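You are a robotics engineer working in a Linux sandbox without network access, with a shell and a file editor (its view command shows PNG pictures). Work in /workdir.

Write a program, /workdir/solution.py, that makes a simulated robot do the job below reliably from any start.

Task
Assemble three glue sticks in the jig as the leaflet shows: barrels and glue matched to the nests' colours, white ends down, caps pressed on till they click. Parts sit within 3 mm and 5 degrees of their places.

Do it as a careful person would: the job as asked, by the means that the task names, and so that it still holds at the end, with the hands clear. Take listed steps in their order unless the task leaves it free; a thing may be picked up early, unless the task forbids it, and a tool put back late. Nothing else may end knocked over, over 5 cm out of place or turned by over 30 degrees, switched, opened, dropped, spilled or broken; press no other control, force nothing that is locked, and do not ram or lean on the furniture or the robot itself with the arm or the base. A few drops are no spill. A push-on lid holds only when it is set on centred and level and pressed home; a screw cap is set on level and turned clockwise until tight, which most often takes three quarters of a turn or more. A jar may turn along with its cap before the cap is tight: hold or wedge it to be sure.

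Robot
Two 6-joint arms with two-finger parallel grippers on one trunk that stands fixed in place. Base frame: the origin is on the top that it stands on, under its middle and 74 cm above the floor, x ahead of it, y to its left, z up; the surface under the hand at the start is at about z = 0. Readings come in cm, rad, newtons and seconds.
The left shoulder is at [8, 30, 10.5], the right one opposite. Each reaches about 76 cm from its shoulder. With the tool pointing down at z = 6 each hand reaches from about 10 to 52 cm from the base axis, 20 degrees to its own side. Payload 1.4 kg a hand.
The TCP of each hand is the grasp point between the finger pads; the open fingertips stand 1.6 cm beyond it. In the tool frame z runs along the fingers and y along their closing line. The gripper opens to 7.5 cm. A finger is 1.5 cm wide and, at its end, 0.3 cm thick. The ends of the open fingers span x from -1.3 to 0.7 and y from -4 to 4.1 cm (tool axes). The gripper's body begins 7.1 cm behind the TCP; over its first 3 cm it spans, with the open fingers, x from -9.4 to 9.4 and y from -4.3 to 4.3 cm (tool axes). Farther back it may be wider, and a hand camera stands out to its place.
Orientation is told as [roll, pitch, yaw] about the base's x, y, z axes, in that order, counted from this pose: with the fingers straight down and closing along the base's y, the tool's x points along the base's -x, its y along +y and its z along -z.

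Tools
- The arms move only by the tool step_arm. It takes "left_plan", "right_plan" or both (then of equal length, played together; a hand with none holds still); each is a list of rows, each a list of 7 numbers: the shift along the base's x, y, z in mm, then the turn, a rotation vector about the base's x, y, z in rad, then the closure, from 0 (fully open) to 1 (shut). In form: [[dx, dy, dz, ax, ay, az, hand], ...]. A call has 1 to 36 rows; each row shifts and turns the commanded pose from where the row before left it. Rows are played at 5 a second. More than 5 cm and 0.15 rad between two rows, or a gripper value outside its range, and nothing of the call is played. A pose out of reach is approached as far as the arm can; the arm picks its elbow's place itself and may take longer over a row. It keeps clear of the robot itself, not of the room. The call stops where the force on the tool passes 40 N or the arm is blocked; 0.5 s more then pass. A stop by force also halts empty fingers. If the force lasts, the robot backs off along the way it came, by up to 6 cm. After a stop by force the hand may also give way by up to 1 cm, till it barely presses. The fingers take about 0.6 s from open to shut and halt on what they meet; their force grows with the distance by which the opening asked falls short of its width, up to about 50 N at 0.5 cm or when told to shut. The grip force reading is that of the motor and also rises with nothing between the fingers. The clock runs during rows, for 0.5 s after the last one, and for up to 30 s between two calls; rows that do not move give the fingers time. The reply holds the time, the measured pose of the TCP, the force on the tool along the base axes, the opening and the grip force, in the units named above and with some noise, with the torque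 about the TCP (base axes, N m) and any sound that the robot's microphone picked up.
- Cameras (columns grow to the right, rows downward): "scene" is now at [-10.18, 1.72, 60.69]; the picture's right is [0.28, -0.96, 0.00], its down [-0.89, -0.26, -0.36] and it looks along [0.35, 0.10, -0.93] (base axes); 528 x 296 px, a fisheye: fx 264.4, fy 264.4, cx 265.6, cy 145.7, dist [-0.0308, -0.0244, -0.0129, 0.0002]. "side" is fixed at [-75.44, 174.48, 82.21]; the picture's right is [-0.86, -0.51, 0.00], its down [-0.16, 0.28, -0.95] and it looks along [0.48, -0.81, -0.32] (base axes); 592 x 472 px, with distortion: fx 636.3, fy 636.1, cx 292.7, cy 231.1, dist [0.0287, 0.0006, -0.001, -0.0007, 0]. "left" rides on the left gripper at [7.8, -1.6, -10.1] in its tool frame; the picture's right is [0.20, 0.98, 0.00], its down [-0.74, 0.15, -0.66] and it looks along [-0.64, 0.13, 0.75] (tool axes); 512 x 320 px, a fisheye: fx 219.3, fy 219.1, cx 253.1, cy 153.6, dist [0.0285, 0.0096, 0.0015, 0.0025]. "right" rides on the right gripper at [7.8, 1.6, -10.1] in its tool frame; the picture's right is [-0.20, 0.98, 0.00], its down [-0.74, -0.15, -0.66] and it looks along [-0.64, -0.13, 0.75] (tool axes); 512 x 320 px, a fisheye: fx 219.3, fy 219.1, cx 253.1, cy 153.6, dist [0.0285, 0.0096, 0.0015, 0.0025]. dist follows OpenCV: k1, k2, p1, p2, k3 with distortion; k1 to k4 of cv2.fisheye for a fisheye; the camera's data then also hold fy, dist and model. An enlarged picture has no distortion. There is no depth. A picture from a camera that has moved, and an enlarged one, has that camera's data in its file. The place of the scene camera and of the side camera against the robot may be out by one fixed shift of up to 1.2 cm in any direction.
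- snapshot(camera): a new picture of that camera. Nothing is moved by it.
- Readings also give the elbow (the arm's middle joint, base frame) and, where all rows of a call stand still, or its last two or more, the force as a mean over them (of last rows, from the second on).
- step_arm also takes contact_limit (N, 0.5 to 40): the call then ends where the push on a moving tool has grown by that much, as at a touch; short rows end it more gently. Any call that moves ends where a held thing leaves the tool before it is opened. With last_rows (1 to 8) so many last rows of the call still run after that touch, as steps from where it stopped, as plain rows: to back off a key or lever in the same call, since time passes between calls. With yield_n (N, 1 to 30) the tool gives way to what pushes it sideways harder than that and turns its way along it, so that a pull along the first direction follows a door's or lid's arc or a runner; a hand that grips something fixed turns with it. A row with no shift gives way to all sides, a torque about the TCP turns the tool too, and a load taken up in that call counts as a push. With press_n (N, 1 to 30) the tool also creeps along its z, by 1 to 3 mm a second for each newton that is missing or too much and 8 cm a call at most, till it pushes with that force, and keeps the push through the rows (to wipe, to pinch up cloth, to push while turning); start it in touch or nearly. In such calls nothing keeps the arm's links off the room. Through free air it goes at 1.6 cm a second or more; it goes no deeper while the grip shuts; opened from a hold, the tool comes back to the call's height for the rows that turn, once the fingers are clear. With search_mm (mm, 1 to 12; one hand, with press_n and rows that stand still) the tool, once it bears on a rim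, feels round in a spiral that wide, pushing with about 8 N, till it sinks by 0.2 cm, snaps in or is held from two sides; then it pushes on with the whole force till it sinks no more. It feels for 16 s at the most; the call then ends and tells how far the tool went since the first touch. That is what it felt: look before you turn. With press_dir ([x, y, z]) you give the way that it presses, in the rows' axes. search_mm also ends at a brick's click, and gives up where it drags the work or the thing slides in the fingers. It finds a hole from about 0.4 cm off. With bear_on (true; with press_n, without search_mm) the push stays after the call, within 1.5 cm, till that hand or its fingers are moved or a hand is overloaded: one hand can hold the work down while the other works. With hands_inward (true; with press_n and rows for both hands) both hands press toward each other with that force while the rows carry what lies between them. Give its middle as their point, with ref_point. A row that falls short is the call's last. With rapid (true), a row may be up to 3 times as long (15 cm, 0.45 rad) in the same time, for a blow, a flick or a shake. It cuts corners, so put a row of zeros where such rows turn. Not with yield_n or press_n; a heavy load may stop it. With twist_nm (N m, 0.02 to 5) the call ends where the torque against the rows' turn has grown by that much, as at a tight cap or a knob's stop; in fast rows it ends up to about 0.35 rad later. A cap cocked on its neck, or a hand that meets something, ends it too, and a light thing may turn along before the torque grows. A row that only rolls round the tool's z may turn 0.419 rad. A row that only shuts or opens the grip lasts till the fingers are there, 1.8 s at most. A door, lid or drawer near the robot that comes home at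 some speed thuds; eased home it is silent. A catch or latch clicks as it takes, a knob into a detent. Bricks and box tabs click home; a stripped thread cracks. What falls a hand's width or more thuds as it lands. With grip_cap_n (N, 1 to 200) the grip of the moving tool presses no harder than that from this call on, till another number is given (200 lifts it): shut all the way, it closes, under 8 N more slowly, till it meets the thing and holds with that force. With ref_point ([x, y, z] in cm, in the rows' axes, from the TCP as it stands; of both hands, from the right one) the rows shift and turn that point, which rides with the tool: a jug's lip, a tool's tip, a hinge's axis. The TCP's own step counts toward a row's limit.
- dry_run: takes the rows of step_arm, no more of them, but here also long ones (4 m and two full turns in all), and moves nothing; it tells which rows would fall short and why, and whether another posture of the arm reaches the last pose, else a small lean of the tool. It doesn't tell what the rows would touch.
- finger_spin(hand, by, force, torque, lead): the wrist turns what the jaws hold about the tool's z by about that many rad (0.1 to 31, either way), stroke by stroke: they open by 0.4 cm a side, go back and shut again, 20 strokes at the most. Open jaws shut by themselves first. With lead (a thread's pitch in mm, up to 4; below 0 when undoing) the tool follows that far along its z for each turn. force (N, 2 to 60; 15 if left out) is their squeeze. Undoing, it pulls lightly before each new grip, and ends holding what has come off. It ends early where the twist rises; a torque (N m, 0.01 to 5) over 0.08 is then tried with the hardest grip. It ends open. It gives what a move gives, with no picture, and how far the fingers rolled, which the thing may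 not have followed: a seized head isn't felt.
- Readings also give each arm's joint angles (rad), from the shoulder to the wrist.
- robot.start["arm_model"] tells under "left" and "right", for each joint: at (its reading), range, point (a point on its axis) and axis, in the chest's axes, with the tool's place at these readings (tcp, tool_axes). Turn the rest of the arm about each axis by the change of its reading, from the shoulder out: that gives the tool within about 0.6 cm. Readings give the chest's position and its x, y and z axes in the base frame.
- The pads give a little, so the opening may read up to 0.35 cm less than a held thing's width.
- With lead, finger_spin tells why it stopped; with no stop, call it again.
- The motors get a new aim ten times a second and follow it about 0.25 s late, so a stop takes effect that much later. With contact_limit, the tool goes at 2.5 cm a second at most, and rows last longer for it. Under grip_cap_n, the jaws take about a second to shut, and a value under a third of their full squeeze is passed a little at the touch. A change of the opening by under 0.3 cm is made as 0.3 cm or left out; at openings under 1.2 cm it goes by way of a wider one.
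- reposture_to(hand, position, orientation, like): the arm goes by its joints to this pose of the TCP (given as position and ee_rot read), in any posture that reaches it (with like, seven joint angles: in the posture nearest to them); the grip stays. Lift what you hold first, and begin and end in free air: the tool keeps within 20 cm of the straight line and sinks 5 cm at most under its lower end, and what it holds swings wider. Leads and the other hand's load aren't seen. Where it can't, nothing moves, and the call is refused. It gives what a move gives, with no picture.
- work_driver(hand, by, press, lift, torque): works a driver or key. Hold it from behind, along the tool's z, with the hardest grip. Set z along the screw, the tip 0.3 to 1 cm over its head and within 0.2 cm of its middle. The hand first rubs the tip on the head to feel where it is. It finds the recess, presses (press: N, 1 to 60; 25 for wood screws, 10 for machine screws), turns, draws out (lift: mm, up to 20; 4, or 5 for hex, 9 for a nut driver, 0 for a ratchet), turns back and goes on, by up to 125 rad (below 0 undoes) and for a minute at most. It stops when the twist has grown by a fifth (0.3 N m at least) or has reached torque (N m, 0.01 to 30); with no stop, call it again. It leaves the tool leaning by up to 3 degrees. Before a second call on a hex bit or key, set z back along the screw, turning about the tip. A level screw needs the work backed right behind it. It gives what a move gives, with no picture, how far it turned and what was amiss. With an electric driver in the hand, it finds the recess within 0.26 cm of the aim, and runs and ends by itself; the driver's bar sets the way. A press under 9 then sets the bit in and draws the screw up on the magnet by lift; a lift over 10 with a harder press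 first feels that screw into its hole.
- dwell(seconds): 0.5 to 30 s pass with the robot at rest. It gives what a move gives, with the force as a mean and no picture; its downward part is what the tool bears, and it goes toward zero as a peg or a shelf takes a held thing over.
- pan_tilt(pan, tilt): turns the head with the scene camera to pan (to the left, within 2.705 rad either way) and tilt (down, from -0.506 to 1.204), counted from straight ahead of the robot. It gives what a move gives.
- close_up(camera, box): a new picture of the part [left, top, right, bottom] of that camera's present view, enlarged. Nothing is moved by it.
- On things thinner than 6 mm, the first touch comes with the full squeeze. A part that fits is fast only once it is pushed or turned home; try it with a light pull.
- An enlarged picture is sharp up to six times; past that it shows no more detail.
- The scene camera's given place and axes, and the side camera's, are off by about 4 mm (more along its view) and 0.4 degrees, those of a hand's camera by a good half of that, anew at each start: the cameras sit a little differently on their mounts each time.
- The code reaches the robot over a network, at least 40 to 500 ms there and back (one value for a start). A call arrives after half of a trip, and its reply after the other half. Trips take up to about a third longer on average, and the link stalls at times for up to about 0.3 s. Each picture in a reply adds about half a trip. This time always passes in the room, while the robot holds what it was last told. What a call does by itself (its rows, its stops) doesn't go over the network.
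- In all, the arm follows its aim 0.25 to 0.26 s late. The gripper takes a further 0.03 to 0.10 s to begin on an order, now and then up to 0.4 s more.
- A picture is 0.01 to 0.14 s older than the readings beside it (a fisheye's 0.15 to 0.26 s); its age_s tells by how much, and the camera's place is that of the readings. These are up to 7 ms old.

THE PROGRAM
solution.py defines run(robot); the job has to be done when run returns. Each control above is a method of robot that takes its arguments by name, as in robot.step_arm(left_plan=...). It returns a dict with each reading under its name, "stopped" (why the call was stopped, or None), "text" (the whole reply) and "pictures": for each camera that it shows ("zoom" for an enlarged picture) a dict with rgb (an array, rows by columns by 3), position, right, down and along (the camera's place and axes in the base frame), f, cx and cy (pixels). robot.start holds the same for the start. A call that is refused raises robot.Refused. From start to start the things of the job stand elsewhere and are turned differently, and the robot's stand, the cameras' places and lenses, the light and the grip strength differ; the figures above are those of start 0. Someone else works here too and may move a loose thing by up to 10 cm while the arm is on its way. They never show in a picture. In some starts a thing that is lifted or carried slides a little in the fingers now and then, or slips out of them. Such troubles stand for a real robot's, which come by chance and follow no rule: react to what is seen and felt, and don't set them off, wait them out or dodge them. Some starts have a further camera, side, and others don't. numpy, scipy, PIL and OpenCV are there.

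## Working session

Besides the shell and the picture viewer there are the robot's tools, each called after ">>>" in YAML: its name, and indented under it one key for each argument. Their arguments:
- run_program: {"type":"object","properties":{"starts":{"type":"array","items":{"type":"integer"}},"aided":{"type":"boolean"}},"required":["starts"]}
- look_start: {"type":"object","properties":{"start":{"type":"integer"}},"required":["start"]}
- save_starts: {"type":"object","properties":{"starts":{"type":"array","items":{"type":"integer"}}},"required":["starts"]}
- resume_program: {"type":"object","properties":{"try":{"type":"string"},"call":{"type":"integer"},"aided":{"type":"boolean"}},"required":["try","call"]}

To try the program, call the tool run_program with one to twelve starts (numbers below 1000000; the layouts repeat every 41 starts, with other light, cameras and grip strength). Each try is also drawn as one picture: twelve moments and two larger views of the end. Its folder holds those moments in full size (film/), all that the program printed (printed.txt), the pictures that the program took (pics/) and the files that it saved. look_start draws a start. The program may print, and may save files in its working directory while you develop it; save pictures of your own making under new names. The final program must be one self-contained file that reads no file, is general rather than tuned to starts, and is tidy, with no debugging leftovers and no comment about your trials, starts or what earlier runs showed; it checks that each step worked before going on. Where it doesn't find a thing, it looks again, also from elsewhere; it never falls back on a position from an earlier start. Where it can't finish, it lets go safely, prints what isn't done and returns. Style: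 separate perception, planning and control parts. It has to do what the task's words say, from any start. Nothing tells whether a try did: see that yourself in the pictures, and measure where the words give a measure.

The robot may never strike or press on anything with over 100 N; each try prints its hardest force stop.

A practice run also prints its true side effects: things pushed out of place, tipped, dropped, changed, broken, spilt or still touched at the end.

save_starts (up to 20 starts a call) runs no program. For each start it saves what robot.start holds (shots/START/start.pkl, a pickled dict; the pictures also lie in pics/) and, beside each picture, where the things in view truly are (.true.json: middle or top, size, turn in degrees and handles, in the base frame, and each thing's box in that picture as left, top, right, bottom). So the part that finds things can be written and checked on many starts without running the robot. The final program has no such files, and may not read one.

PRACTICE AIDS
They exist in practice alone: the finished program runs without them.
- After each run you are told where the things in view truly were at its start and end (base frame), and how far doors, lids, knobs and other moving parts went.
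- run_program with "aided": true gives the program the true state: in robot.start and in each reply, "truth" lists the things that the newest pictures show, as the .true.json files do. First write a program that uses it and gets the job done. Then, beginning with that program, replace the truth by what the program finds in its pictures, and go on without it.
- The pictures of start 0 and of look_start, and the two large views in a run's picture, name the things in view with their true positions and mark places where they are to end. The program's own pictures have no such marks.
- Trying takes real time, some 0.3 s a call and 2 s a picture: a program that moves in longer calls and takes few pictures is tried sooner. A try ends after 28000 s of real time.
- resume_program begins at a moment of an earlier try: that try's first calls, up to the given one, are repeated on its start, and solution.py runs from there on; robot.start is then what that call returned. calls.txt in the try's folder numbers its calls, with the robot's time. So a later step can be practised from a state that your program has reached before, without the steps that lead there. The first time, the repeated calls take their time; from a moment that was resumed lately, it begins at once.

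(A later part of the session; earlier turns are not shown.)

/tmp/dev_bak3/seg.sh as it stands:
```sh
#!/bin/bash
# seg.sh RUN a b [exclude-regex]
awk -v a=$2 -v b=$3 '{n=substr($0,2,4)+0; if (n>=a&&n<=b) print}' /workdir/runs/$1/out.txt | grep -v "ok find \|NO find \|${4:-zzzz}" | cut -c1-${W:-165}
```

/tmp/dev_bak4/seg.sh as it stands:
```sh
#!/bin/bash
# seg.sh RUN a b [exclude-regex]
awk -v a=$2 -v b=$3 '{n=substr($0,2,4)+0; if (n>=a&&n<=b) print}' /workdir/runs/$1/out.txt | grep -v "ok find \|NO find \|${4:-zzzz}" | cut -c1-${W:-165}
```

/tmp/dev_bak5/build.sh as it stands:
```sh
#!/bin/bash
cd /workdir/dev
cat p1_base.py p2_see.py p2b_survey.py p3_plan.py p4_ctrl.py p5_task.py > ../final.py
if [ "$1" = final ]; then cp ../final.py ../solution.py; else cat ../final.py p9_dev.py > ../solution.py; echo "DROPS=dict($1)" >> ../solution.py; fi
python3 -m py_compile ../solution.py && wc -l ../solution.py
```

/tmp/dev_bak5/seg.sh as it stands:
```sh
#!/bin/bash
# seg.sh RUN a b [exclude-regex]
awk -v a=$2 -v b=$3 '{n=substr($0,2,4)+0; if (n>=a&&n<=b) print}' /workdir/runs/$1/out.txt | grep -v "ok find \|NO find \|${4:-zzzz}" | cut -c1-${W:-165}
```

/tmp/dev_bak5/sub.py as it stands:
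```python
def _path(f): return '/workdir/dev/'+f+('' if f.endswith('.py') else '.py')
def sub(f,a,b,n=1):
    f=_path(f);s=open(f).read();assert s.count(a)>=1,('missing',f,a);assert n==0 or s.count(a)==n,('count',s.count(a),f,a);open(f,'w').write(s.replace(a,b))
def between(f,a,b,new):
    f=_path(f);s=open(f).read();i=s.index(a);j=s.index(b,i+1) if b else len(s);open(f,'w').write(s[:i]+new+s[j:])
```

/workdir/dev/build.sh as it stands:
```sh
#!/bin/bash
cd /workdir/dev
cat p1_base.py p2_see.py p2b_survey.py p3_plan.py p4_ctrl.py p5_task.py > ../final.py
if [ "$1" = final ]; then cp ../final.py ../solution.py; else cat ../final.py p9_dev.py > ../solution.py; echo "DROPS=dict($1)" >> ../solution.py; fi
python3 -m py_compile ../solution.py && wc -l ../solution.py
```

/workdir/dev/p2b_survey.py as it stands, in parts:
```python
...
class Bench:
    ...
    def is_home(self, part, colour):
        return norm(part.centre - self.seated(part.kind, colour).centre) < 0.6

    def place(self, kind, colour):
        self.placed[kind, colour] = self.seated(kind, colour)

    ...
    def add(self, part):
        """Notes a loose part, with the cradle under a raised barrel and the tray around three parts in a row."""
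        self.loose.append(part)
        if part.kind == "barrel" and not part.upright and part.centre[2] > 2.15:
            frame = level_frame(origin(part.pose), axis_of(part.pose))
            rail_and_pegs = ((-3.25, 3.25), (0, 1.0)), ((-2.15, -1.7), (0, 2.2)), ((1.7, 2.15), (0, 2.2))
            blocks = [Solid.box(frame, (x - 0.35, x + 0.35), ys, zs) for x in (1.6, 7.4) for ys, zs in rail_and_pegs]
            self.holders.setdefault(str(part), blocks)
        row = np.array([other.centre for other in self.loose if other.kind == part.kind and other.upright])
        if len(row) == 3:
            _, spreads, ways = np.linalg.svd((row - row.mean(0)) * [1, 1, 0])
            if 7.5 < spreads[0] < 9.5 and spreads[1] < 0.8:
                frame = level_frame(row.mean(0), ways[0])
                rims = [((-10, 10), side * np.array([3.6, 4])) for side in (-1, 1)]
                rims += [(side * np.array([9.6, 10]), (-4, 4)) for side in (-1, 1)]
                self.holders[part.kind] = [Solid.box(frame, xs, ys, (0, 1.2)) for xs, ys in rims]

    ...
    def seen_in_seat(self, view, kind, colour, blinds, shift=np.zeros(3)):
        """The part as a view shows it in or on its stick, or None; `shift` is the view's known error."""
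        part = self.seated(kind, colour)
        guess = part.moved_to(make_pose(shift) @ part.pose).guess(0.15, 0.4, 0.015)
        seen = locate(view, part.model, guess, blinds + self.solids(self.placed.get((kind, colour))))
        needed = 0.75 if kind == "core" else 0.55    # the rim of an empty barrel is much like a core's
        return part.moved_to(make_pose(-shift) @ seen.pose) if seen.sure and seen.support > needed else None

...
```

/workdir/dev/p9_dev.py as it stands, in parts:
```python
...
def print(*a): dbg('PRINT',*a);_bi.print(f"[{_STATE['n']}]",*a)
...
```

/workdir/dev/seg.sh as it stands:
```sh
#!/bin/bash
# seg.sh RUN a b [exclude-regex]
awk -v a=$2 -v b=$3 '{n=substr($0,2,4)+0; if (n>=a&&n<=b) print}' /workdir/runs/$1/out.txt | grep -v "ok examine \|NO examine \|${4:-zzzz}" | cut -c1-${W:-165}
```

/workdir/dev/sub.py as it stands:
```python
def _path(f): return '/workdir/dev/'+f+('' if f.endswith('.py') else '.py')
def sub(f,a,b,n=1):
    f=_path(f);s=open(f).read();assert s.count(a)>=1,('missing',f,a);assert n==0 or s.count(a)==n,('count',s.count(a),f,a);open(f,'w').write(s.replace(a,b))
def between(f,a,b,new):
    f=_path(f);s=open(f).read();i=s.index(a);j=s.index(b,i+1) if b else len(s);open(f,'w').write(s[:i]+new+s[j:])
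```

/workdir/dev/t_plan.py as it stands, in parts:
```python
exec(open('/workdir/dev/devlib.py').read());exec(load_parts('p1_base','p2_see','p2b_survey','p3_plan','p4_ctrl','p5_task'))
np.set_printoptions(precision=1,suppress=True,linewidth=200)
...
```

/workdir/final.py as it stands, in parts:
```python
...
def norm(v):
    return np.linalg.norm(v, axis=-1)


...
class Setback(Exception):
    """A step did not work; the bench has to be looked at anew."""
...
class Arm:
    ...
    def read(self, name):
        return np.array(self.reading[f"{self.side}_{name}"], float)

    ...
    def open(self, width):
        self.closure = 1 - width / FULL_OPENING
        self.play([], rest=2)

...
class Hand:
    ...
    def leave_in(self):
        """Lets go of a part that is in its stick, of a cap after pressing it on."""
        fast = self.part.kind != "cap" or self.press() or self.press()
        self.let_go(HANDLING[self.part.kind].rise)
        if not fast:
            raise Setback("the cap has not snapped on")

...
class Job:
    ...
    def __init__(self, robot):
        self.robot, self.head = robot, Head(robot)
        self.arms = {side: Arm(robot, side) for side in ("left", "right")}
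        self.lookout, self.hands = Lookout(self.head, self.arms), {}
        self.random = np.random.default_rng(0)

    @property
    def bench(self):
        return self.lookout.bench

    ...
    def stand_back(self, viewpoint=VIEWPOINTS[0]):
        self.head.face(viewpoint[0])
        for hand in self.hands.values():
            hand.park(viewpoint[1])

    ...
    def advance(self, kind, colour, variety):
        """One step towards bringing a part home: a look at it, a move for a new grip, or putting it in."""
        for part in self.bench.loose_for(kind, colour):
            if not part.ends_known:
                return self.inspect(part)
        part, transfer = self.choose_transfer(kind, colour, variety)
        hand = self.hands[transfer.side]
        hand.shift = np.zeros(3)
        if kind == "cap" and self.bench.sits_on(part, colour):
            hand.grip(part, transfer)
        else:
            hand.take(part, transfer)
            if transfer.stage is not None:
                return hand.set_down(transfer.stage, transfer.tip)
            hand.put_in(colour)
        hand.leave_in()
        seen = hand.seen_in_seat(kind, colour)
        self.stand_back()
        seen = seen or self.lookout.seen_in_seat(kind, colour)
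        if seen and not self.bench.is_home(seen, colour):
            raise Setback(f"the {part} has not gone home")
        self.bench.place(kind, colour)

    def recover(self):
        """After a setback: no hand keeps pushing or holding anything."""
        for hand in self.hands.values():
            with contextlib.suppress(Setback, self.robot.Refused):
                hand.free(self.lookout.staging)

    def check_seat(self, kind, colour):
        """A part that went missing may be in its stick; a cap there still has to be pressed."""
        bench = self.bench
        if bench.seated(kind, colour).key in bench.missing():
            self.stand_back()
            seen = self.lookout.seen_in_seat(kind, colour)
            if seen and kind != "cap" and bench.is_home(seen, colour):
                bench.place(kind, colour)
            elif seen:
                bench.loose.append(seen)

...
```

```bash
cd /workdir; grep -l "not where it was" runs/*/out.txt | tr '\n' ' '; cat dev/slides.py | head -30; python3 dev/slides.py 022 | cut -c1-170; cat > dev/moved.py <<'EOF'
import pickle,glob,sys,numpy as np
for run in sorted(glob.glob('/workdir/runs/'+sys.argv[1]+'*')):
    try: L=pickle.load(open(run+'/log.pkl','rb'))
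    except Exception: continue
    last={}
    for n,name,kw,r,p in L['calls']:
        for t in r.get('truth') or []:
            if t['name'].endswith(('tray','leaflet')) or t['name'].endswith(('core','barrel')) and t['centre'][2]<5:
                c=np.array(t['centre']);k=t['name']
                if k in last and np.linalg.norm(c-last[k][1])>1.0 and not k.endswith('barrel'): print(run[-12:],k,last[k],n,c)
                last[k]=n,c
EOF
python3 dev/moved.py 0 | cut -c1-150 | head -30
```

```text
runs/014_start1/out.txt runs/015_start5/out.txt runs/016_start12/out.txt runs/017_start10/out.txt runs/017_start3/out.txt import sys,glob,re,numpy as np
for g in sys.argv[1:]:
  for run in sorted(glob.glob('/workdir/runs/'+g+'*')):
    L=open(run+('/out.txt' if glob.glob(run+'/out.txt') else '/printed.txt')).read().split('\n');o=[]
    cur=None
    for l in L:
        m=re.search(r'choose_transfer (\w+ )?(barrel|core|cap) \[',l)
        if m: cur=[m.group(2)[:2],'']; o.append(cur)
        m=re.search(r'\] take \w+ .* gamma (\d+)',l)
        if m and cur: cur[0]+=m.group(1)
        m=re.search(r'\[ *(\d+) .*(ok|NO) measure_grip .* d \[(.*?)\] ([\d.]+)deg',l)
        if m and cur:
            d=np.linalg.norm(np.array(m.group(3).split(),float))
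            if m.group(2)=='ok' and (d>0.7 or float(m.group(4))>5): cur[1]+=f'(@{m.group(1)} {d:.1f}cm {float(m.group(4)):.0f}d)'
        if 'PRINT' in l and cur:
            if 'slipped' in l: cur[1]+='(OUT)'
            if 'not seen in the f' in l: cur[1]+='(UNSEEN)'
            if 'missed' in l: cur[1]+='(MISS)'
    print(run.split('/')[-1],' '.join(a+b for a,b in o))
022_start100 ba64 ba65 ba64 co30 co30 co29 ca14 ca20 ca25
022_start101 ba110 ba60 ba105 ba70 ba65 co30 co30 co29 ca15 ca19 ca25
022_start103 ba74 ba65 ba65 ba45 ba50 co35 co30 co30 ca20 ca15 ca13
022_start104 ba69 ba ba70 ba64 co29 co40 co31 ca15 ca20 ca29
022_start107 ba99 ba70 ba64 ba100 ba65 co30 co30 co29 ca15 ca34 ca39
022_start108 ba64 ba66 ba64 co44 co29 co30 ca14 ca20 ca30
022_start109 ba(OUT) ba64 ba99 ba60 ba65 co30 co30 co32(@283 3.6cm 1d) ca14 ca20 ca29 ca ca ca ca ca ca
022_start110 ba65 ba65 ba64 co36 co25 co30(@254 4.0cm 0d) co75 ca14 ca15 ca15(@406 0.3cm 7d)
022_start112 ba62(@37 1.4cm 3d) ba65 ba64 co30 co30 co30 ca14 ca20 ca30
022_start114 ba110 ba70 ba ba110 ba64 ba70 co30 co30 co30 ca15 ca20 ca39Traceback (most recent call last):
  File "/workdir/dev/moved.py", line 6, in <module>
    for n,name,kw,r,p in L['calls']:
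                         ~^^^^^^^^^
TypeError: list indices must be integers or slices, not str
```

```bash
cd /workdir; sed -i 's/    last={}/    if not isinstance(L,dict) or "fits" not in L: continue\n    last={}/' dev/moved.py; python3 dev/moved.py 0 | cut -c1-150 | head -30;  W=190 dev/seg.sh 022_start110 398 420 | grep -v survey; grep -B3 "not where it was" runs/015_start5/out.txt runs/016_start12/out.txt | cut -c1-200 | grep "sight\|PRINT"
```

```text
/015_start34 yellow glue core (333, array([ 19.4, -45.9,   4.8])) 334 [ 22.  -51.7   2.2]
s/016_start8 purple glue core (341, array([ 17.2, -33.1,   4.8])) 348 [16.2 -8.   4.6]
/017_start20 leaflet (397, array([ 52.7, -12.4,  13.3])) 397 [ 88.6 -20.   13.3]
/017_start20 leaflet (397, array([ 88.6, -20. ,  13.3])) 398 [ 52.7 -12.4  13.3]
/017_start20 leaflet (398, array([ 52.7, -12.4,  13.3])) 398 [ 88.6 -20.   13.3]
/017_start20 leaflet (398, array([ 88.6, -20. ,  13.3])) 399 [ 52.7 -12.4  13.3]
/017_start20 leaflet (399, array([ 52.7, -12.4,  13.3])) 399 [ 88.6 -20.   13.3]
/017_start20 leaflet (399, array([ 88.6, -20. ,  13.3])) 400 [ 52.7 -12.4  13.3]
/017_start20 leaflet (400, array([ 52.7, -12.4,  13.3])) 400 [ 88.6 -20.   13.3]
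/017_start20 leaflet (400, array([ 88.6, -20. ,  13.3])) 401 [ 52.7 -12.4  13.3]
/017_start20 leaflet (401, array([ 52.7, -12.4,  13.3])) 401 [ 88.6 -20.   13.3]
/017_start20 leaflet (401, array([ 88.6, -20. ,  13.3])) 402 [ 52.7 -12.4  13.3]
/017_start20 leaflet (402, array([ 52.7, -12.4,  13.3])) 402 [ 88.6 -20.   13.3]
/017_start20 leaflet (402, array([ 88.6, -20. ,  13.3])) 403 [ 52.7 -12.4  13.3]
/017_start20 leaflet (403, array([ 52.7, -12.4,  13.3])) 403 [ 88.6 -20.   13.3]
/017_start20 leaflet (403, array([ 88.6, -20. ,  13.3])) 404 [ 52.7 -12.4  13.3]
/017_start20 leaflet (404, array([ 52.7, -12.4,  13.3])) 404 [ 88.6 -20.   13.3]
/017_start20 leaflet (404, array([ 88.6, -20. ,  13.3])) 405 [ 52.7 -12.4  13.3]
/017_start20 leaflet (405, array([ 52.7, -12.4,  13.3])) 405 [ 88.6 -20.   13.3]
/017_start20 leaflet (405, array([ 88.6, -20. ,  13.3])) 406 [ 52.7 -12.4  13.3]
022_start110 yellow glue core (250, array([ 19.9, -29.9,   4.8])) 256 [30.1 10.5  4.3]
022_start110 yellow glue core (256, array([30.1, 10.5,  4.3])) 257 [33.2 10.8  1.2]
[ 398   574]     settle 1 calls, off mm [-0.32 -1.01 -1.42] 0.3deg
[ 399   574]   ok sight cap None like 0.58 sup 0.57 n 56 d [ 0.01 -0.07  0.15] 0.5deg centre [ 33.78 -43.25   1.78] tilt 1.3 true [34.0, -42.9, 1.9] 0
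[ 401   577]     settle 1 calls, off mm [0.62 0.03 0.08] 0.7deg
[ 404   581]   ok measure_grip cap None like 0.82 sup 0.72 n 59 d [-0.07 -0.19  0.15] 0.5deg centre [ 33.69 -43.15   6.58] tilt 1.6 true [33.8, -43.0, 6.7] 0
[ 404   581] take right cap cost 1.1 w 3.42 gamma 15 in_tool [ 0.6  -0.2   2.06]
[ 406   587]   ok measure_grip cap None like 0.87 sup 0.82 n 53 d [-0.04  0.2   0.2 ] 6.9deg centre [28.12  1.99 16.85] tilt 7.6 true [28.0, 2.2, 16.6] 8
[ 407   587]   ok measure_grip cap None like 0.87 sup 0.83 n 54 d [-0.    0.    0.02] 0.1deg centre [28.12  1.99 16.87] tilt 7.7 true [28.0, 2.2, 16.6] 8
[ 408   587]   ok measure_grip cap None like 0.87 sup 0.82 n 54 d [ 0.  0. -0.] 0.1deg centre [28.12  1.99 16.87] tilt 7.7 true [28.0, 2.2, 16.6] 8
[ 408   587]   ok find_mouth filled barrel yellow like 0.81 sup 0.75 n 146 d [0.02 0.15 0.34] 0.5deg centre [28.    2.23  7.04] tilt 0.5 true [28.0, 2.5, 6.4] 0
[ 416   596]     settle 8 calls, off mm [-0.91 -0.21 -1.18] 1.0deg
[ 417   596]   ok measure_grip cap None like 0.70 sup 0.71 n 57 d [ 0.14 -0.05  0.05] 0.2deg centre [28.06  2.11 15.72] tilt 1.1 true [27.9, 2.4, 15.4] 1
[ 417   596]   ok find_mouth filled barrel yellow like 0.77 sup 0.77 n 130 d [0.07 0.08 0.08] 0.4deg centre [28.1   2.25  7.12] tilt 0.4 true [28.0, 2.5, 6.4] 0
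runs/015_start5/out.txt-[ 151   297]   NO sight barrel yellow like 0.22 sup 0.05 n 10 d [0.31 1.76 0.12] 0.6deg centre [20.13 17.46  1.77] tilt 90.1 true [9.4, 10.3, 1.7] 90
runs/015_start5/out.txt:[ 151   297] PRINT Setback: the yellow barrel is not where it was
runs/016_start12/out.txt-[ 102   202]   NO sight barrel yellow like 0.23 sup 0.21 n 48 d [-0.51 -0.35  0.09] 6.9deg centre [28.19 42.75  2.24] tilt 94.6 true [29.1, 42.6, 2.0] 90
runs/016_start12/out.txt:[ 102   202] PRINT Setback: the yellow barrel is not where it was
runs/016_start12/out.txt-[ 112   229]   NO sight barrel yellow like 0.93 sup 0.40 n 110 d [-0.93  0.51  0.38] 3.2deg centre [27.95 43.21  2.12] tilt 92.9 true [29.1, 42.6, 2.0] 90
runs/016_start12/out.txt:[ 112   229] PRINT Setback: the yellow barrel is not where it was
```

```bash
cd /workdir; cat > /tmp/ed.py <<'EOF'
exec(open('/workdir/dev/sub.py').read())
sub('p2b_survey','((-2.15, -1.7), (0, 2.2)), ((1.7, 2.15), (0, 2.2))','((-2.15, -1.7), (0, 2.45)), ((1.7, 2.15), (0, 2.45))')
between('p5_task','''        hand.leave_in()
        seen =''','    def recover(self):','''        hand.leave_in()
        self.left_in.add((kind, colour))
        seen = hand.seen_in_seat(kind, colour)
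        self.stand_back()
        if not (seen and self.bench.is_home(seen, colour)):
            seen = self.lookout.seen_in_seat(kind, colour) or seen
        if seen and not self.bench.is_home(seen, colour):
            raise Setback(f"the {part} has not gone home")
        self.bench.place(kind, colour)

''')
sub('p5_task','self.left_in.add((kind, colour))','''if kind == "cap":
            self.clicked.add(colour)''')
sub('p5_task','''        self.random = np.random.default_rng(0)

    @property''','''        self.clicked = set()    # colours of the sticks whose cap was heard to snap on
        self.random = np.random.default_rng(0)

    @property''')
sub('p5_task','if seen and kind != "cap" and bench.is_home(seen, colour):','if seen and (kind != "cap" or colour in self.clicked) and bench.is_home(seen, colour):')
sub('p5_task','a cap there still has to be pressed.','a cap there has to be pressed if it has not clicked.')
EOF
python3 /tmp/ed.py && dev/build.sh "barrel=2,core=2"; python3 dev/t_plan.py 18 22 32 28 30 21 | cut -c1-220
```

```text
2056 ../solution.py
18 yj  10 l3.6,h4,65 l4.0,h4,65 l4.2,h5,65 | l0.2,h6,30 l0.2,h6,30 l0.1,h6,30 | l2.0,h2,25 r1.9,h2,20 r0.8,h2,15 | 15
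22 yj  10 l4.4,h4,70 l4.0,h4,65 l1.7,h4,90R(0)r1.6,h5,65 | l0.4,h6,30 l1.4,h6,60 l0.1,h6,30 | l0.9,h2,20 r1.9,h2,20 r0.8,h2,15 | 24
32 yj  10 l1.7,h4,90R(0)l1.5,h5,60 l4.0,h4,65 l1.7,h4,90R(0)l2.7,h5,60 | l0.3,h6,30 l0.1,h6,30 l0.1,h6,30 | l0.9,h2,20 r1.9,h2,20 r0.6,h2,15 | 34
28 yj  -5 l3.1,h4,65 l4.2,h4,65 l4.3,h4,65 | r1.3,h7,25 r0.2,h6,30 l0.2,h6,35 | r0.8,h2,15 r0.6,h2,15 r0.6,h2,15 | 14
30 yj  10 l3.6,h5,65 l4.0,h4,65 l4.1,h4,65 | l0.2,h6,30 l0.2,h6,30 l0.1,h6,30 | l0.9,h2,20 r2.0,h2,20 r0.5,h2,15 | 15
21 yj -20 l4.5,h4,70 l4.8,h5,65 l1.5,h5,110R(0)r2.4,h5,70 | r0.4,h6,25 r0.1,h6,30 r0.2,h6,30 | r0.7,h2,15 r0.6,h2,15 r0.6,h2,20 | 36
```

>>> run_program:
  starts: [123,124,125,127,129,130,134,136]
  aided: true

```text
start 123: the program ran to its end; ended at 1024 s after 720 calls; force stops 0; side effects: none; picture: runs/023_start123/film.png
truly, at the start (base frame, cm): yellow stick barrel middle [28.9, 22.5, 2.6], turned -90.0 degrees; yellow glue core middle [19.0, -25.0, 4.8], turned -98.0 degrees; purple stick barrel middle [28.9, 35.5, 2.6], turned -90.0 degrees; purple glue core middle [18.1, -31.0, 4.8], turned -98.0 degrees; blue stick barrel middle [28.9, 29.0, 2.6], turned -90.0 degrees; blue glue core middle [19.8, -19.1, 4.8], turned -98.0 degrees; jumbo stick cap middle [37.9, -28.7, 1.9], turned -121.0 degrees; jumbo stick cap middle [34.9, -33.9, 1.9], turned -121.0 degrees; jumbo stick cap middle [31.8, -39.0, 1.9], turned -121.0 degrees; stick cap tray middle [34.9, -33.9, 0.6], turned -121.0 degrees; glue core tray middle [19.0, -25.0, 0.6], turned -98.0 degrees; leaflet middle [55.0, 1.7, 13.3], turned -86.0 degrees
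truly, at the end (base frame, cm): yellow stick barrel middle [28.0, 7.4, 6.4], turned -149.0 degrees; yellow glue core middle [27.9, 7.4, 7.8], turned 123.0 degrees; purple stick barrel middle [28.0, 0.0, 6.4], turned -144.0 degrees; purple glue core middle [16.8, -36.2, 2.1], turned 37.0 degrees; blue stick barrel middle [28.0, -7.5, 6.4], turned 179.0 degrees; blue glue core middle [28.0, -7.5, 7.8], turned 7.0 degrees; jumbo stick cap middle [28.0, 7.4, 11.5], turned 23.0 degrees; jumbo stick cap middle [47.0, -31.4, 1.8], turned 96.0 degrees; jumbo stick cap middle [28.0, -7.5, 11.5], turned 1.0 degrees
[36] Setback: the left arm was stopped on its way: dropped on purpose
[97] Setback: the left arm was stopped on its way: dropped on purpose
[203] Setback: the place for the blue barrel is not seen
[258] Setback: the place for the blue barrel is not seen
[324] Setback: the left arm was stopped on its way: dropped on purpose
[343] Setback: no core is found for the purple stick
[435] Setback: the left arm was stopped on its way: dropped on purpose
[454] Setback: no core is found for the purple stick
[527] Setback: no core is found for the purple stick
[543] Setback: no core is found for the purple stick
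[561] Setback: no core is found for the purple stick
[577] Setback: no core is found for the purple stick
[597] Setback: no core is found for the purple stick
[720] Not done: the core of the purple stick, the cap of the purple stick.

start 124: the program ran to its end; ended at 1170 s after 543 calls; force stops 0; side effects: jumbo purple barrel on the floor; picture: runs/023_start124/film.png
truly, at the start (base frame, cm): yellow stick barrel middle [28.9, 2.5, 2.6], turned -90.0 degrees; yellow glue core middle [11.7, -46.8, 4.8], turned -113.0 degrees; purple stick barrel middle [28.9, 15.5, 2.6], turned -90.0 degrees; purple glue core middle [9.4, -52.3, 4.8], turned -113.0 degrees; blue stick barrel middle [28.9, 9.0, 2.6], turned -90.0 degrees; blue glue core middle [14.0, -41.3, 4.8], turned -113.0 degrees; jumbo stick cap middle [44.3, -44.0, 1.9], turned -116.0 degrees; jumbo stick cap middle [41.7, -49.5, 1.9], turned -116.0 degrees; jumbo stick cap middle [39.1, -54.9, 1.9], turned -116.0 degrees; glue core tray middle [11.7, -46.8, 0.6], turned -113.0 degrees; stick cap tray middle [41.7, -49.5, 0.6], turned -116.0 degrees
truly, at the end (base frame, cm): yellow stick barrel middle [28.0, -12.5, 6.4], turned -150.0 degrees; yellow glue core middle [28.0, -12.5, 7.8], turned 39.0 degrees; purple stick barrel middle [47.3, 100.9, -72.3], turned 88.0 degrees; purple glue core middle [9.4, -52.3, 4.8], turned -113.0 degrees; blue stick barrel middle [28.0, -27.5, 6.4], turned 58.0 degrees; blue glue core middle [39.4, -42.1, 1.2], turned 154.0 degrees; jumbo stick cap middle [44.3, -44.0, 1.9], turned -116.0 degrees; jumbo stick cap middle [41.7, -49.5, 1.9], turned -116.0 degrees; jumbo stick cap middle [28.0, -12.5, 11.5], turned -4.0 degrees
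[37] Setback: the left arm was stopped on its way: dropped on purpose
[54] Setback: the fingers do not get hold of the purple barrel
[93] Setback: the place for the blue barrel is not seen
[177] Setback: the left arm was stopped on its way: dropped on purpose
[239] Setback: no barrel is found for the purple stick
[255] Setback: no barrel is found for the purple stick
[272] Setback: no barrel is found for the purple stick
[288] Setback: no barrel is found for the purple stick
[304] Setback: no barrel is found for the purple stick
[333] Setback: the right arm was stopped on its way: dropped on purpose
[404] Setback: no hand can bring the blue core to the jig
[419] Setback: no hand can bring the blue core to the jig
[434] Setback: no hand can bring the blue core to the jig
[449] Setback: no hand can bring the blue core to the jig
[463] Setback: no hand can bring the blue core to the jig
[479] Setback: no hand can bring the blue core to the jig
[543] Not done: the barrel of the purple stick, the core of the purple stick, the cap of the purple stick, the core of the blue stick, the cap of the blue stick.

start 125: the program ran to its end; ended at 805 s after 340 calls; force stops 0; side effects: none; picture: runs/023_start125/film.png
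truly, at the start (base frame, cm): yellow stick barrel middle [28.9, 17.5, 2.6], turned -90.0 degrees; yellow glue core middle [21.8, -29.6, 4.8], turned -73.0 degrees; purple stick barrel middle [28.9, 30.5, 2.6], turned -90.0 degrees; purple glue core middle [23.6, -35.3, 4.8], turned -73.0 degrees; blue stick barrel middle [28.9, 24.0, 2.6], turned -90.0 degrees; blue glue core middle [20.0, -23.8, 4.8], turned -73.0 degrees; jumbo stick cap middle [48.6, -28.2, 1.9], turned -120.0 degrees; jumbo stick cap middle [45.7, -33.4, 1.9], turned -120.0 degrees; jumbo stick cap middle [42.7, -38.6, 1.9], turned -120.0 degrees; stick cap tray middle [45.7, -33.4, 0.6], turned -120.0 degrees; glue core tray middle [21.8, -29.6, 0.6], turned -73.0 degrees; leaflet middle [45.8, 1.0, 13.3], turned -90.0 degrees
truly, at the end (base frame, cm): yellow stick barrel middle [28.0, 2.5, 6.4], turned 26.0 degrees; yellow glue core middle [28.0, 2.4, 7.8], turned -67.0 degrees; purple stick barrel middle [28.0, -5.0, 6.4], turned -151.0 degrees; purple glue core middle [32.7, -17.0, 1.2], turned 179.0 degrees; blue stick barrel middle [34.1, 1.3, 1.7], turned 0.0 degrees; blue glue core middle [20.0, -23.8, 4.8], turned -73.0 degrees; jumbo stick cap middle [48.6, -28.2, 1.9], turned -120.0 degrees; jumbo stick cap middle [28.0, 2.5, 11.5], turned -80.0 degrees; jumbo stick cap middle [42.7, -38.6, 1.9], turned -120.0 degrees
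[59] Setback: the left arm was stopped on its way: dropped on purpose
[105] Setback: no hand can bring the blue barrel to the jig
[107] Setback: no hand can bring the blue barrel to the jig
[143] Setback: the left arm was stopped on its way: dropped on purpose
[205] Setback: no hand can bring the blue barrel to the jig
[207] Setback: no hand can bring the blue barrel to the jig
[208] Setback: no hand can bring the blue barrel to the jig
[209] Setback: no hand can bring the blue barrel to the jig
[222] Setback: the right arm was stopped on its way: dropped on purpose
[288] Setback: the right arm was stopped on its way: stopped in row 4 (right hand): the held thing left the tool; the commanded pose is now the measured one
[294] Setback: no hand can bring the purple core to the jig
[295] Setback: no hand can bring the purple core to the jig
[296] Setback: no hand can bring the purple core to the jig
[297] Setback: no hand can bring the purple core to the jig
[298] Setback: no hand can bring the purple core to the jig
[340] Not done: the core of the purple stick, the cap of the purple stick, the barrel of the blue stick, the core of the blue stick, the cap of the blue stick.

start 127: the program ran to its end; ended at 924 s after 606 calls; force stops 0; side effects: none; picture: runs/023_start127/film.png
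truly, at the start (base frame, cm): yellow stick barrel middle [28.9, 2.5, 2.6], turned -90.0 degrees; yellow glue core middle [17.3, -52.2, 4.8], turned -72.0 degrees; purple stick barrel middle [28.9, 15.5, 2.6], turned -90.0 degrees; purple glue core middle [19.1, -58.0, 4.8], turned -72.0 degrees; blue stick barrel middle [28.9, 9.0, 2.6], turned -90.0 degrees; blue glue core middle [15.5, -46.5, 4.8], turned -72.0 degrees; jumbo stick cap middle [31.1, -44.8, 1.9], turned -69.0 degrees; jumbo stick cap middle [33.2, -50.4, 1.9], turned -69.0 degrees; jumbo stick cap middle [35.4, -56.0, 1.9], turned -69.0 degrees; glue core tray middle [17.3, -52.2, 0.6], turned -72.0 degrees; stick cap tray middle [33.2, -50.4, 0.6], turned -69.0 degrees
truly, at the end (base frame, cm): yellow stick barrel middle [28.0, -12.5, 6.4], turned -152.0 degrees; yellow glue core middle [28.0, -12.5, 7.8], turned 23.0 degrees; purple stick barrel middle [27.9, -20.0, 6.4], turned -150.0 degrees; purple glue core middle [28.0, -19.9, 7.8], turned 13.0 degrees; blue stick barrel middle [28.0, -27.5, 6.4], turned 33.0 degrees; blue glue core middle [28.0, -27.5, 7.8], turned 123.0 degrees; jumbo stick cap middle [28.0, -27.5, 11.5], turned -50.0 degrees; jumbo stick cap middle [28.0, -12.5, 11.5], turned -9.0 degrees; jumbo stick cap middle [27.9, -20.0, 11.5], turned 8.0 degrees
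[39] Setback: the left arm was stopped on its way: dropped on purpose
[115] Setback: the blue barrel is not where it was
[155] Setback: the right arm was stopped on its way: dropped on purpose
[226] Setback: the blue barrel is not where it was
[286] Setback: the right arm was stopped on its way: dropped on purpose
[372] Setback: the left arm was stopped on its way: dropped on purpose
[606] All three glue sticks are assembled.

start 129: the program ran to its end; ended at 1043 s after 677 calls; force stops 0; side effects: none; picture: runs/023_start129/film.png
truly, at the start (base frame, cm): yellow stick barrel middle [28.9, 32.5, 2.6], turned -90.0 degrees; yellow glue core middle [16.4, -8.4, 4.8], turned -86.0 degrees; purple stick barrel middle [28.9, 45.5, 2.6], turned -90.0 degrees; purple glue core middle [16.8, -14.3, 4.8], turned -86.0 degrees; blue stick barrel middle [28.9, 39.0, 2.6], turned -90.0 degrees; blue glue core middle [16.0, -2.4, 4.8], turned -86.0 degrees; jumbo stick cap middle [44.3, -12.5, 1.9], turned -87.0 degrees; jumbo stick cap middle [44.6, -18.5, 1.9], turned -87.0 degrees; jumbo stick cap middle [44.9, -24.5, 1.9], turned -87.0 degrees; stick cap tray middle [44.6, -18.5, 0.6], turned -87.0 degrees; leaflet middle [55.8, 18.2, 13.3], turned -90.0 degrees; glue core tray middle [16.4, -8.4, 0.6], turned -86.0 degrees
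truly, at the end (base frame, cm): yellow stick barrel middle [28.0, 17.5, 6.4], turned -150.0 degrees; yellow glue core middle [8.6, 18.4, 1.2], turned -61.0 degrees; purple stick barrel middle [28.0, 10.0, 6.4], turned -111.0 degrees; purple glue core middle [28.0, 10.0, 7.8], turned -109.0 degrees; blue stick barrel middle [28.0, 2.5, 6.4], turned 114.0 degrees; blue glue core middle [28.0, 2.5, 7.8], turned -128.0 degrees; jumbo stick cap middle [28.0, 2.5, 11.5], turned -78.0 degrees; jumbo stick cap middle [28.0, 10.0, 11.5], turned -47.0 degrees; jumbo stick cap middle [44.9, -24.5, 1.9], turned -87.0 degrees
[45] Setback: the left arm was stopped on its way: dropped on purpose
[102] Setback: the right arm was stopped on its way: dropped on purpose
[199] Setback: the left arm was stopped on its way: dropped on purpose
[256] Setback: no hand can bring the blue core to the jig
[257] Setback: no hand can bring the blue core to the jig
[270] Setback: the left arm was stopped on its way: dropped on purpose
[286] Setback: the yellow core has slipped out of the fingers
[309] Setback: no core is found for the yellow stick
[429] Setback: no core is found for the yellow stick
[455] Setback: the yellow core is not where it was
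[480] Setback: no core is found for the yellow stick
[501] Setback: no core is found for the yellow stick
[677] Not done: the core of the yellow stick, the cap of the yellow stick.

start 130: the program ran to its end; ended at 998 s after 569 calls; force stops 0; side effects: none; picture: runs/023_start130/film.png
truly, at the start (base frame, cm): yellow stick barrel middle [28.9, 32.5, 2.6], turned -90.0 degrees; yellow glue core middle [14.3, -8.1, 4.8], turned -76.0 degrees; purple stick barrel middle [28.9, 45.5, 2.6], turned -90.0 degrees; purple glue core middle [15.8, -13.9, 4.8], turned -76.0 degrees; blue stick barrel middle [28.9, 39.0, 2.6], turned -90.0 degrees; blue glue core middle [12.8, -2.3, 4.8], turned -76.0 degrees; jumbo stick cap middle [33.1, -12.7, 1.9], turned -111.0 degrees; jumbo stick cap middle [31.0, -18.3, 1.9], turned -111.0 degrees; jumbo stick cap middle [28.8, -23.9, 1.9], turned -111.0 degrees; stick cap tray middle [31.0, -18.3, 0.6], turned -111.0 degrees; leaflet middle [57.9, 17.4, 13.3], turned -89.0 degrees; glue core tray middle [14.3, -8.1, 0.6], turned -76.0 degrees
truly, at the end (base frame, cm): yellow stick barrel middle [28.0, 17.5, 6.4], turned -149.0 degrees; yellow glue core middle [2.3, 17.6, 1.2], turned -71.0 degrees; purple stick barrel middle [28.0, 10.0, 6.4], turned 0.0 degrees; purple glue core middle [28.0, 10.0, 7.8], turned -56.0 degrees; blue stick barrel middle [28.0, 2.5, 6.4], turned -4.0 degrees; blue glue core middle [27.9, 2.5, 7.8], turned -42.0 degrees; jumbo stick cap middle [28.0, 2.5, 11.5], turned -85.0 degrees; jumbo stick cap middle [28.0, 10.0, 11.5], turned -65.0 degrees; jumbo stick cap middle [28.8, -23.9, 1.9], turned -111.0 degrees
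[40] Setback: the left arm was stopped on its way: dropped on purpose
[136] Setback: the left arm was stopped on its way: dropped on purpose
[261] Setback: the left arm was stopped on its way: dropped on purpose
[334] Setback: the fingers do not get hold of the blue core
[354] Setback: the left arm was stopped on its way: dropped on purpose
[379] Setback: the blue core is not seen in the fingers
[397] Setback: the left arm finds no free way
[399] Setback: the left arm finds no free way
[474] Setback: the left arm finds no free way
[476] Setback: the left arm finds no free way
[478] Setback: the left arm finds no free way
[480] Setback: the left arm finds no free way
[569] Not done: the core of the yellow stick, the cap of the yellow stick.

start 134: the program ran to its end; ended at 1017 s after 642 calls; force stops 0; side effects: none; picture: runs/023_start134/film.png
truly, at the start (base frame, cm): yellow stick barrel middle [28.9, 32.5, 2.6], turned -90.0 degrees; yellow glue core middle [18.9, -9.2, 4.8], turned -59.0 degrees; purple stick barrel middle [28.9, 45.5, 2.6], turned -90.0 degrees; purple glue core middle [22.0, -14.3, 4.8], turned -59.0 degrees; blue stick barrel middle [28.9, 39.0, 2.6], turned -90.0 degrees; blue glue core middle [15.7, -4.1, 4.8], turned -59.0 degrees; jumbo stick cap middle [39.2, -13.0, 1.9], turned -67.0 degrees; jumbo stick cap middle [41.5, -18.5, 1.9], turned -67.0 degrees; jumbo stick cap middle [43.9, -24.1, 1.9], turned -67.0 degrees; stick cap tray middle [41.5, -18.5, 0.6], turned -67.0 degrees; leaflet middle [53.2, 19.2, 13.3], turned -98.0 degrees; glue core tray middle [18.9, -9.2, 0.6], turned -59.0 degrees
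truly, at the end (base frame, cm): yellow stick barrel middle [28.0, 17.5, 6.4], turned -89.0 degrees; yellow glue core middle [28.0, 17.4, 7.8], turned -12.0 degrees; purple stick barrel middle [28.0, 10.0, 6.4], turned -20.0 degrees; purple glue core middle [28.0, 10.0, 7.8], turned -49.0 degrees; blue stick barrel middle [28.0, 2.6, 6.4], turned -143.0 degrees; blue glue core middle [28.0, 2.5, 7.8], turned 24.0 degrees; jumbo stick cap middle [28.0, 2.6, 11.5], turned -77.0 degrees; jumbo stick cap middle [28.0, 10.0, 11.5], turned -77.0 degrees; jumbo stick cap middle [28.0, 17.5, 11.5], turned -59.0 degrees
[40] Setback: the fingers do not get hold of the blue barrel
[61] Setback: the left arm was stopped on its way: dropped on purpose
[155] Setback: the left arm was stopped on its way: dropped on purpose
[257] Setback: the left arm was stopped on its way: dropped on purpose
[330] Setback: the right arm was stopped on its way: dropped on purpose
[604] Setback: the cap has not snapped on
[642] All three glue sticks are assembled.

start 136: the program ran to its end; ended at 797 s after 577 calls; force stops 0; side effects: none; picture: runs/023_start136/film.png
truly, at the start (base frame, cm): yellow stick barrel middle [28.9, 32.5, 2.6], turned -90.0 degrees; yellow glue core middle [18.6, -12.7, 4.8], turned -72.0 degrees; purple stick barrel middle [28.9, 45.5, 2.6], turned -90.0 degrees; purple glue core middle [20.4, -18.4, 4.8], turned -72.0 degrees; blue stick barrel middle [28.9, 39.0, 2.6], turned -90.0 degrees; blue glue core middle [16.7, -7.0, 4.8], turned -72.0 degrees; jumbo stick cap middle [33.6, -15.0, 1.9], turned -82.0 degrees; jumbo stick cap middle [34.4, -20.9, 1.9], turned -82.0 degrees; jumbo stick cap middle [35.3, -26.9, 1.9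], turned -82.0 degrees; stick cap tray middle [34.4, -20.9, 0.6], turned -82.0 degrees; glue core tray middle [18.6, -12.7, 0.6], turned -72.0 degrees; leaflet middle [57.9, 3.5, 13.3], turned -90.0 degrees
truly, at the end (base frame, cm): yellow stick barrel middle [28.0, 17.5, 6.4], turned -91.0 degrees; yellow glue core middle [28.0, 17.5, 7.8], turned -30.0 degrees; purple stick barrel middle [28.0, 9.9, 6.4], turned -84.0 degrees; purple glue core middle [28.0, 9.9, 7.8], turned -52.0 degrees; blue stick barrel middle [28.0, 2.5, 6.4], turned 59.0 degrees; blue glue core middle [28.0, 2.4, 7.8], turned -24.0 degrees; jumbo stick cap middle [28.0, 17.5, 11.5], turned -152.0 degrees; jumbo stick cap middle [28.0, 2.5, 11.5], turned -102.0 degrees; jumbo stick cap middle [28.0, 9.9, 11.5], turned -52.0 degrees
[38] Setback: the left arm was stopped on its way: dropped on purpose
[124] Setback: the left arm was stopped on its way: dropped on purpose
[236] Setback: the left arm was stopped on its way: dropped on purpose
[320] Setback: the left arm was stopped on its way: dropped on purpose
[577] All three glue sticks are assembled.
```

```bash
cd /workdir; W=170 dev/seg.sh 023_start123 160 260 'settle\|measure_grip\|survey' | grep -v "ok sight" | head -20; python3 dev/show.py 023_start123 'who=="examine" and 324<n<343 and kind=="core" and S.likeness>0.3' 230 7; cp view/m.png view/m1.png; python3 dev/multi.py 330 4 023_start123:199,200,201,202:find_mouth
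```

```text
[ 167   284] take left blue barrel cost 2.4 w 3.16 gamma 65 in_tool [-4.45  0.1   2.41]
[ 175   296] lower barrel set down short 1.21 off [-0.01 -0.    1.21] F [-0.7  0.7 -0.6]
[ 177   298] set_down [ 15.85 -12.94   1.65] [0. 1. 0.]
[ 179   304] choose_transfer blue barrel [15.85 -7.74  1.65] right cost 2.8 stage None
[ 191   322] take right blue barrel cost 2.8 w 3.16 gamma 60 in_tool [ 4.24 -0.16  2.84]
[ 194   327]   NO find_mouth jig  like 0.14 sup 0.46 n 98 d [ 0.16 -0.08 -0.88] 0.2deg
[ 196   330]   NO find_mouth jig  like 0.13 sup 0.44 n 121 d [-0.03 -0.26 -1.04] 0.3deg
[ 197   330]   NO find_mouth jig  like 0.13 sup 0.47 n 128 d [-0.09 -0.34 -1.01] 0.4deg
[ 202   336]   NO find_mouth jig  like 0.14 sup 0.46 n 127 d [ 0.08 -0.04 -1.08] 0.4deg
[ 203   338] line_up raised the place for the blue barrel is not seen
[ 203   338] PRINT Setback: the place for the blue barrel is not seen
[ 212   350] lower barrel set down short 1.27 off [0.04 0.05 1.27] F [1.4 3.  0.1]
[ 214   353] set_down [ 16.12 -13.33   1.72] [ 0.01  1.   -0.  ]
[ 214   353] check_seat barrel blue
[ 216   359] choose_transfer blue barrel [16.17 -8.13  1.71] right cost 4.0 stage None
[ 227   376] take right blue barrel cost 4.0 w 3.16 gamma 65 in_tool [ 3.97 -0.16  2.17]
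[ 230   381]   NO find_mouth jig  like 0.14 sup 0.30 n 41 d [-0.1  -0.09 -0.52] 0.1deg
[ 239   390]   NO find_mouth jig  like 0.14 sup 0.35 n 84 d [ 0.09 -0.23 -0.47] 0.2deg
[ 244   395]   NO find_mouth jig  like 0.23 sup 0.45 n 107 d [ 0.2  -0.4  -0.71] 0.4deg
[ 253   403]   NO find_mouth jig  like 0.24 sup 0.40 n 99 d [ 0.33 -0.55 -0.69] 0.1deg
20
```

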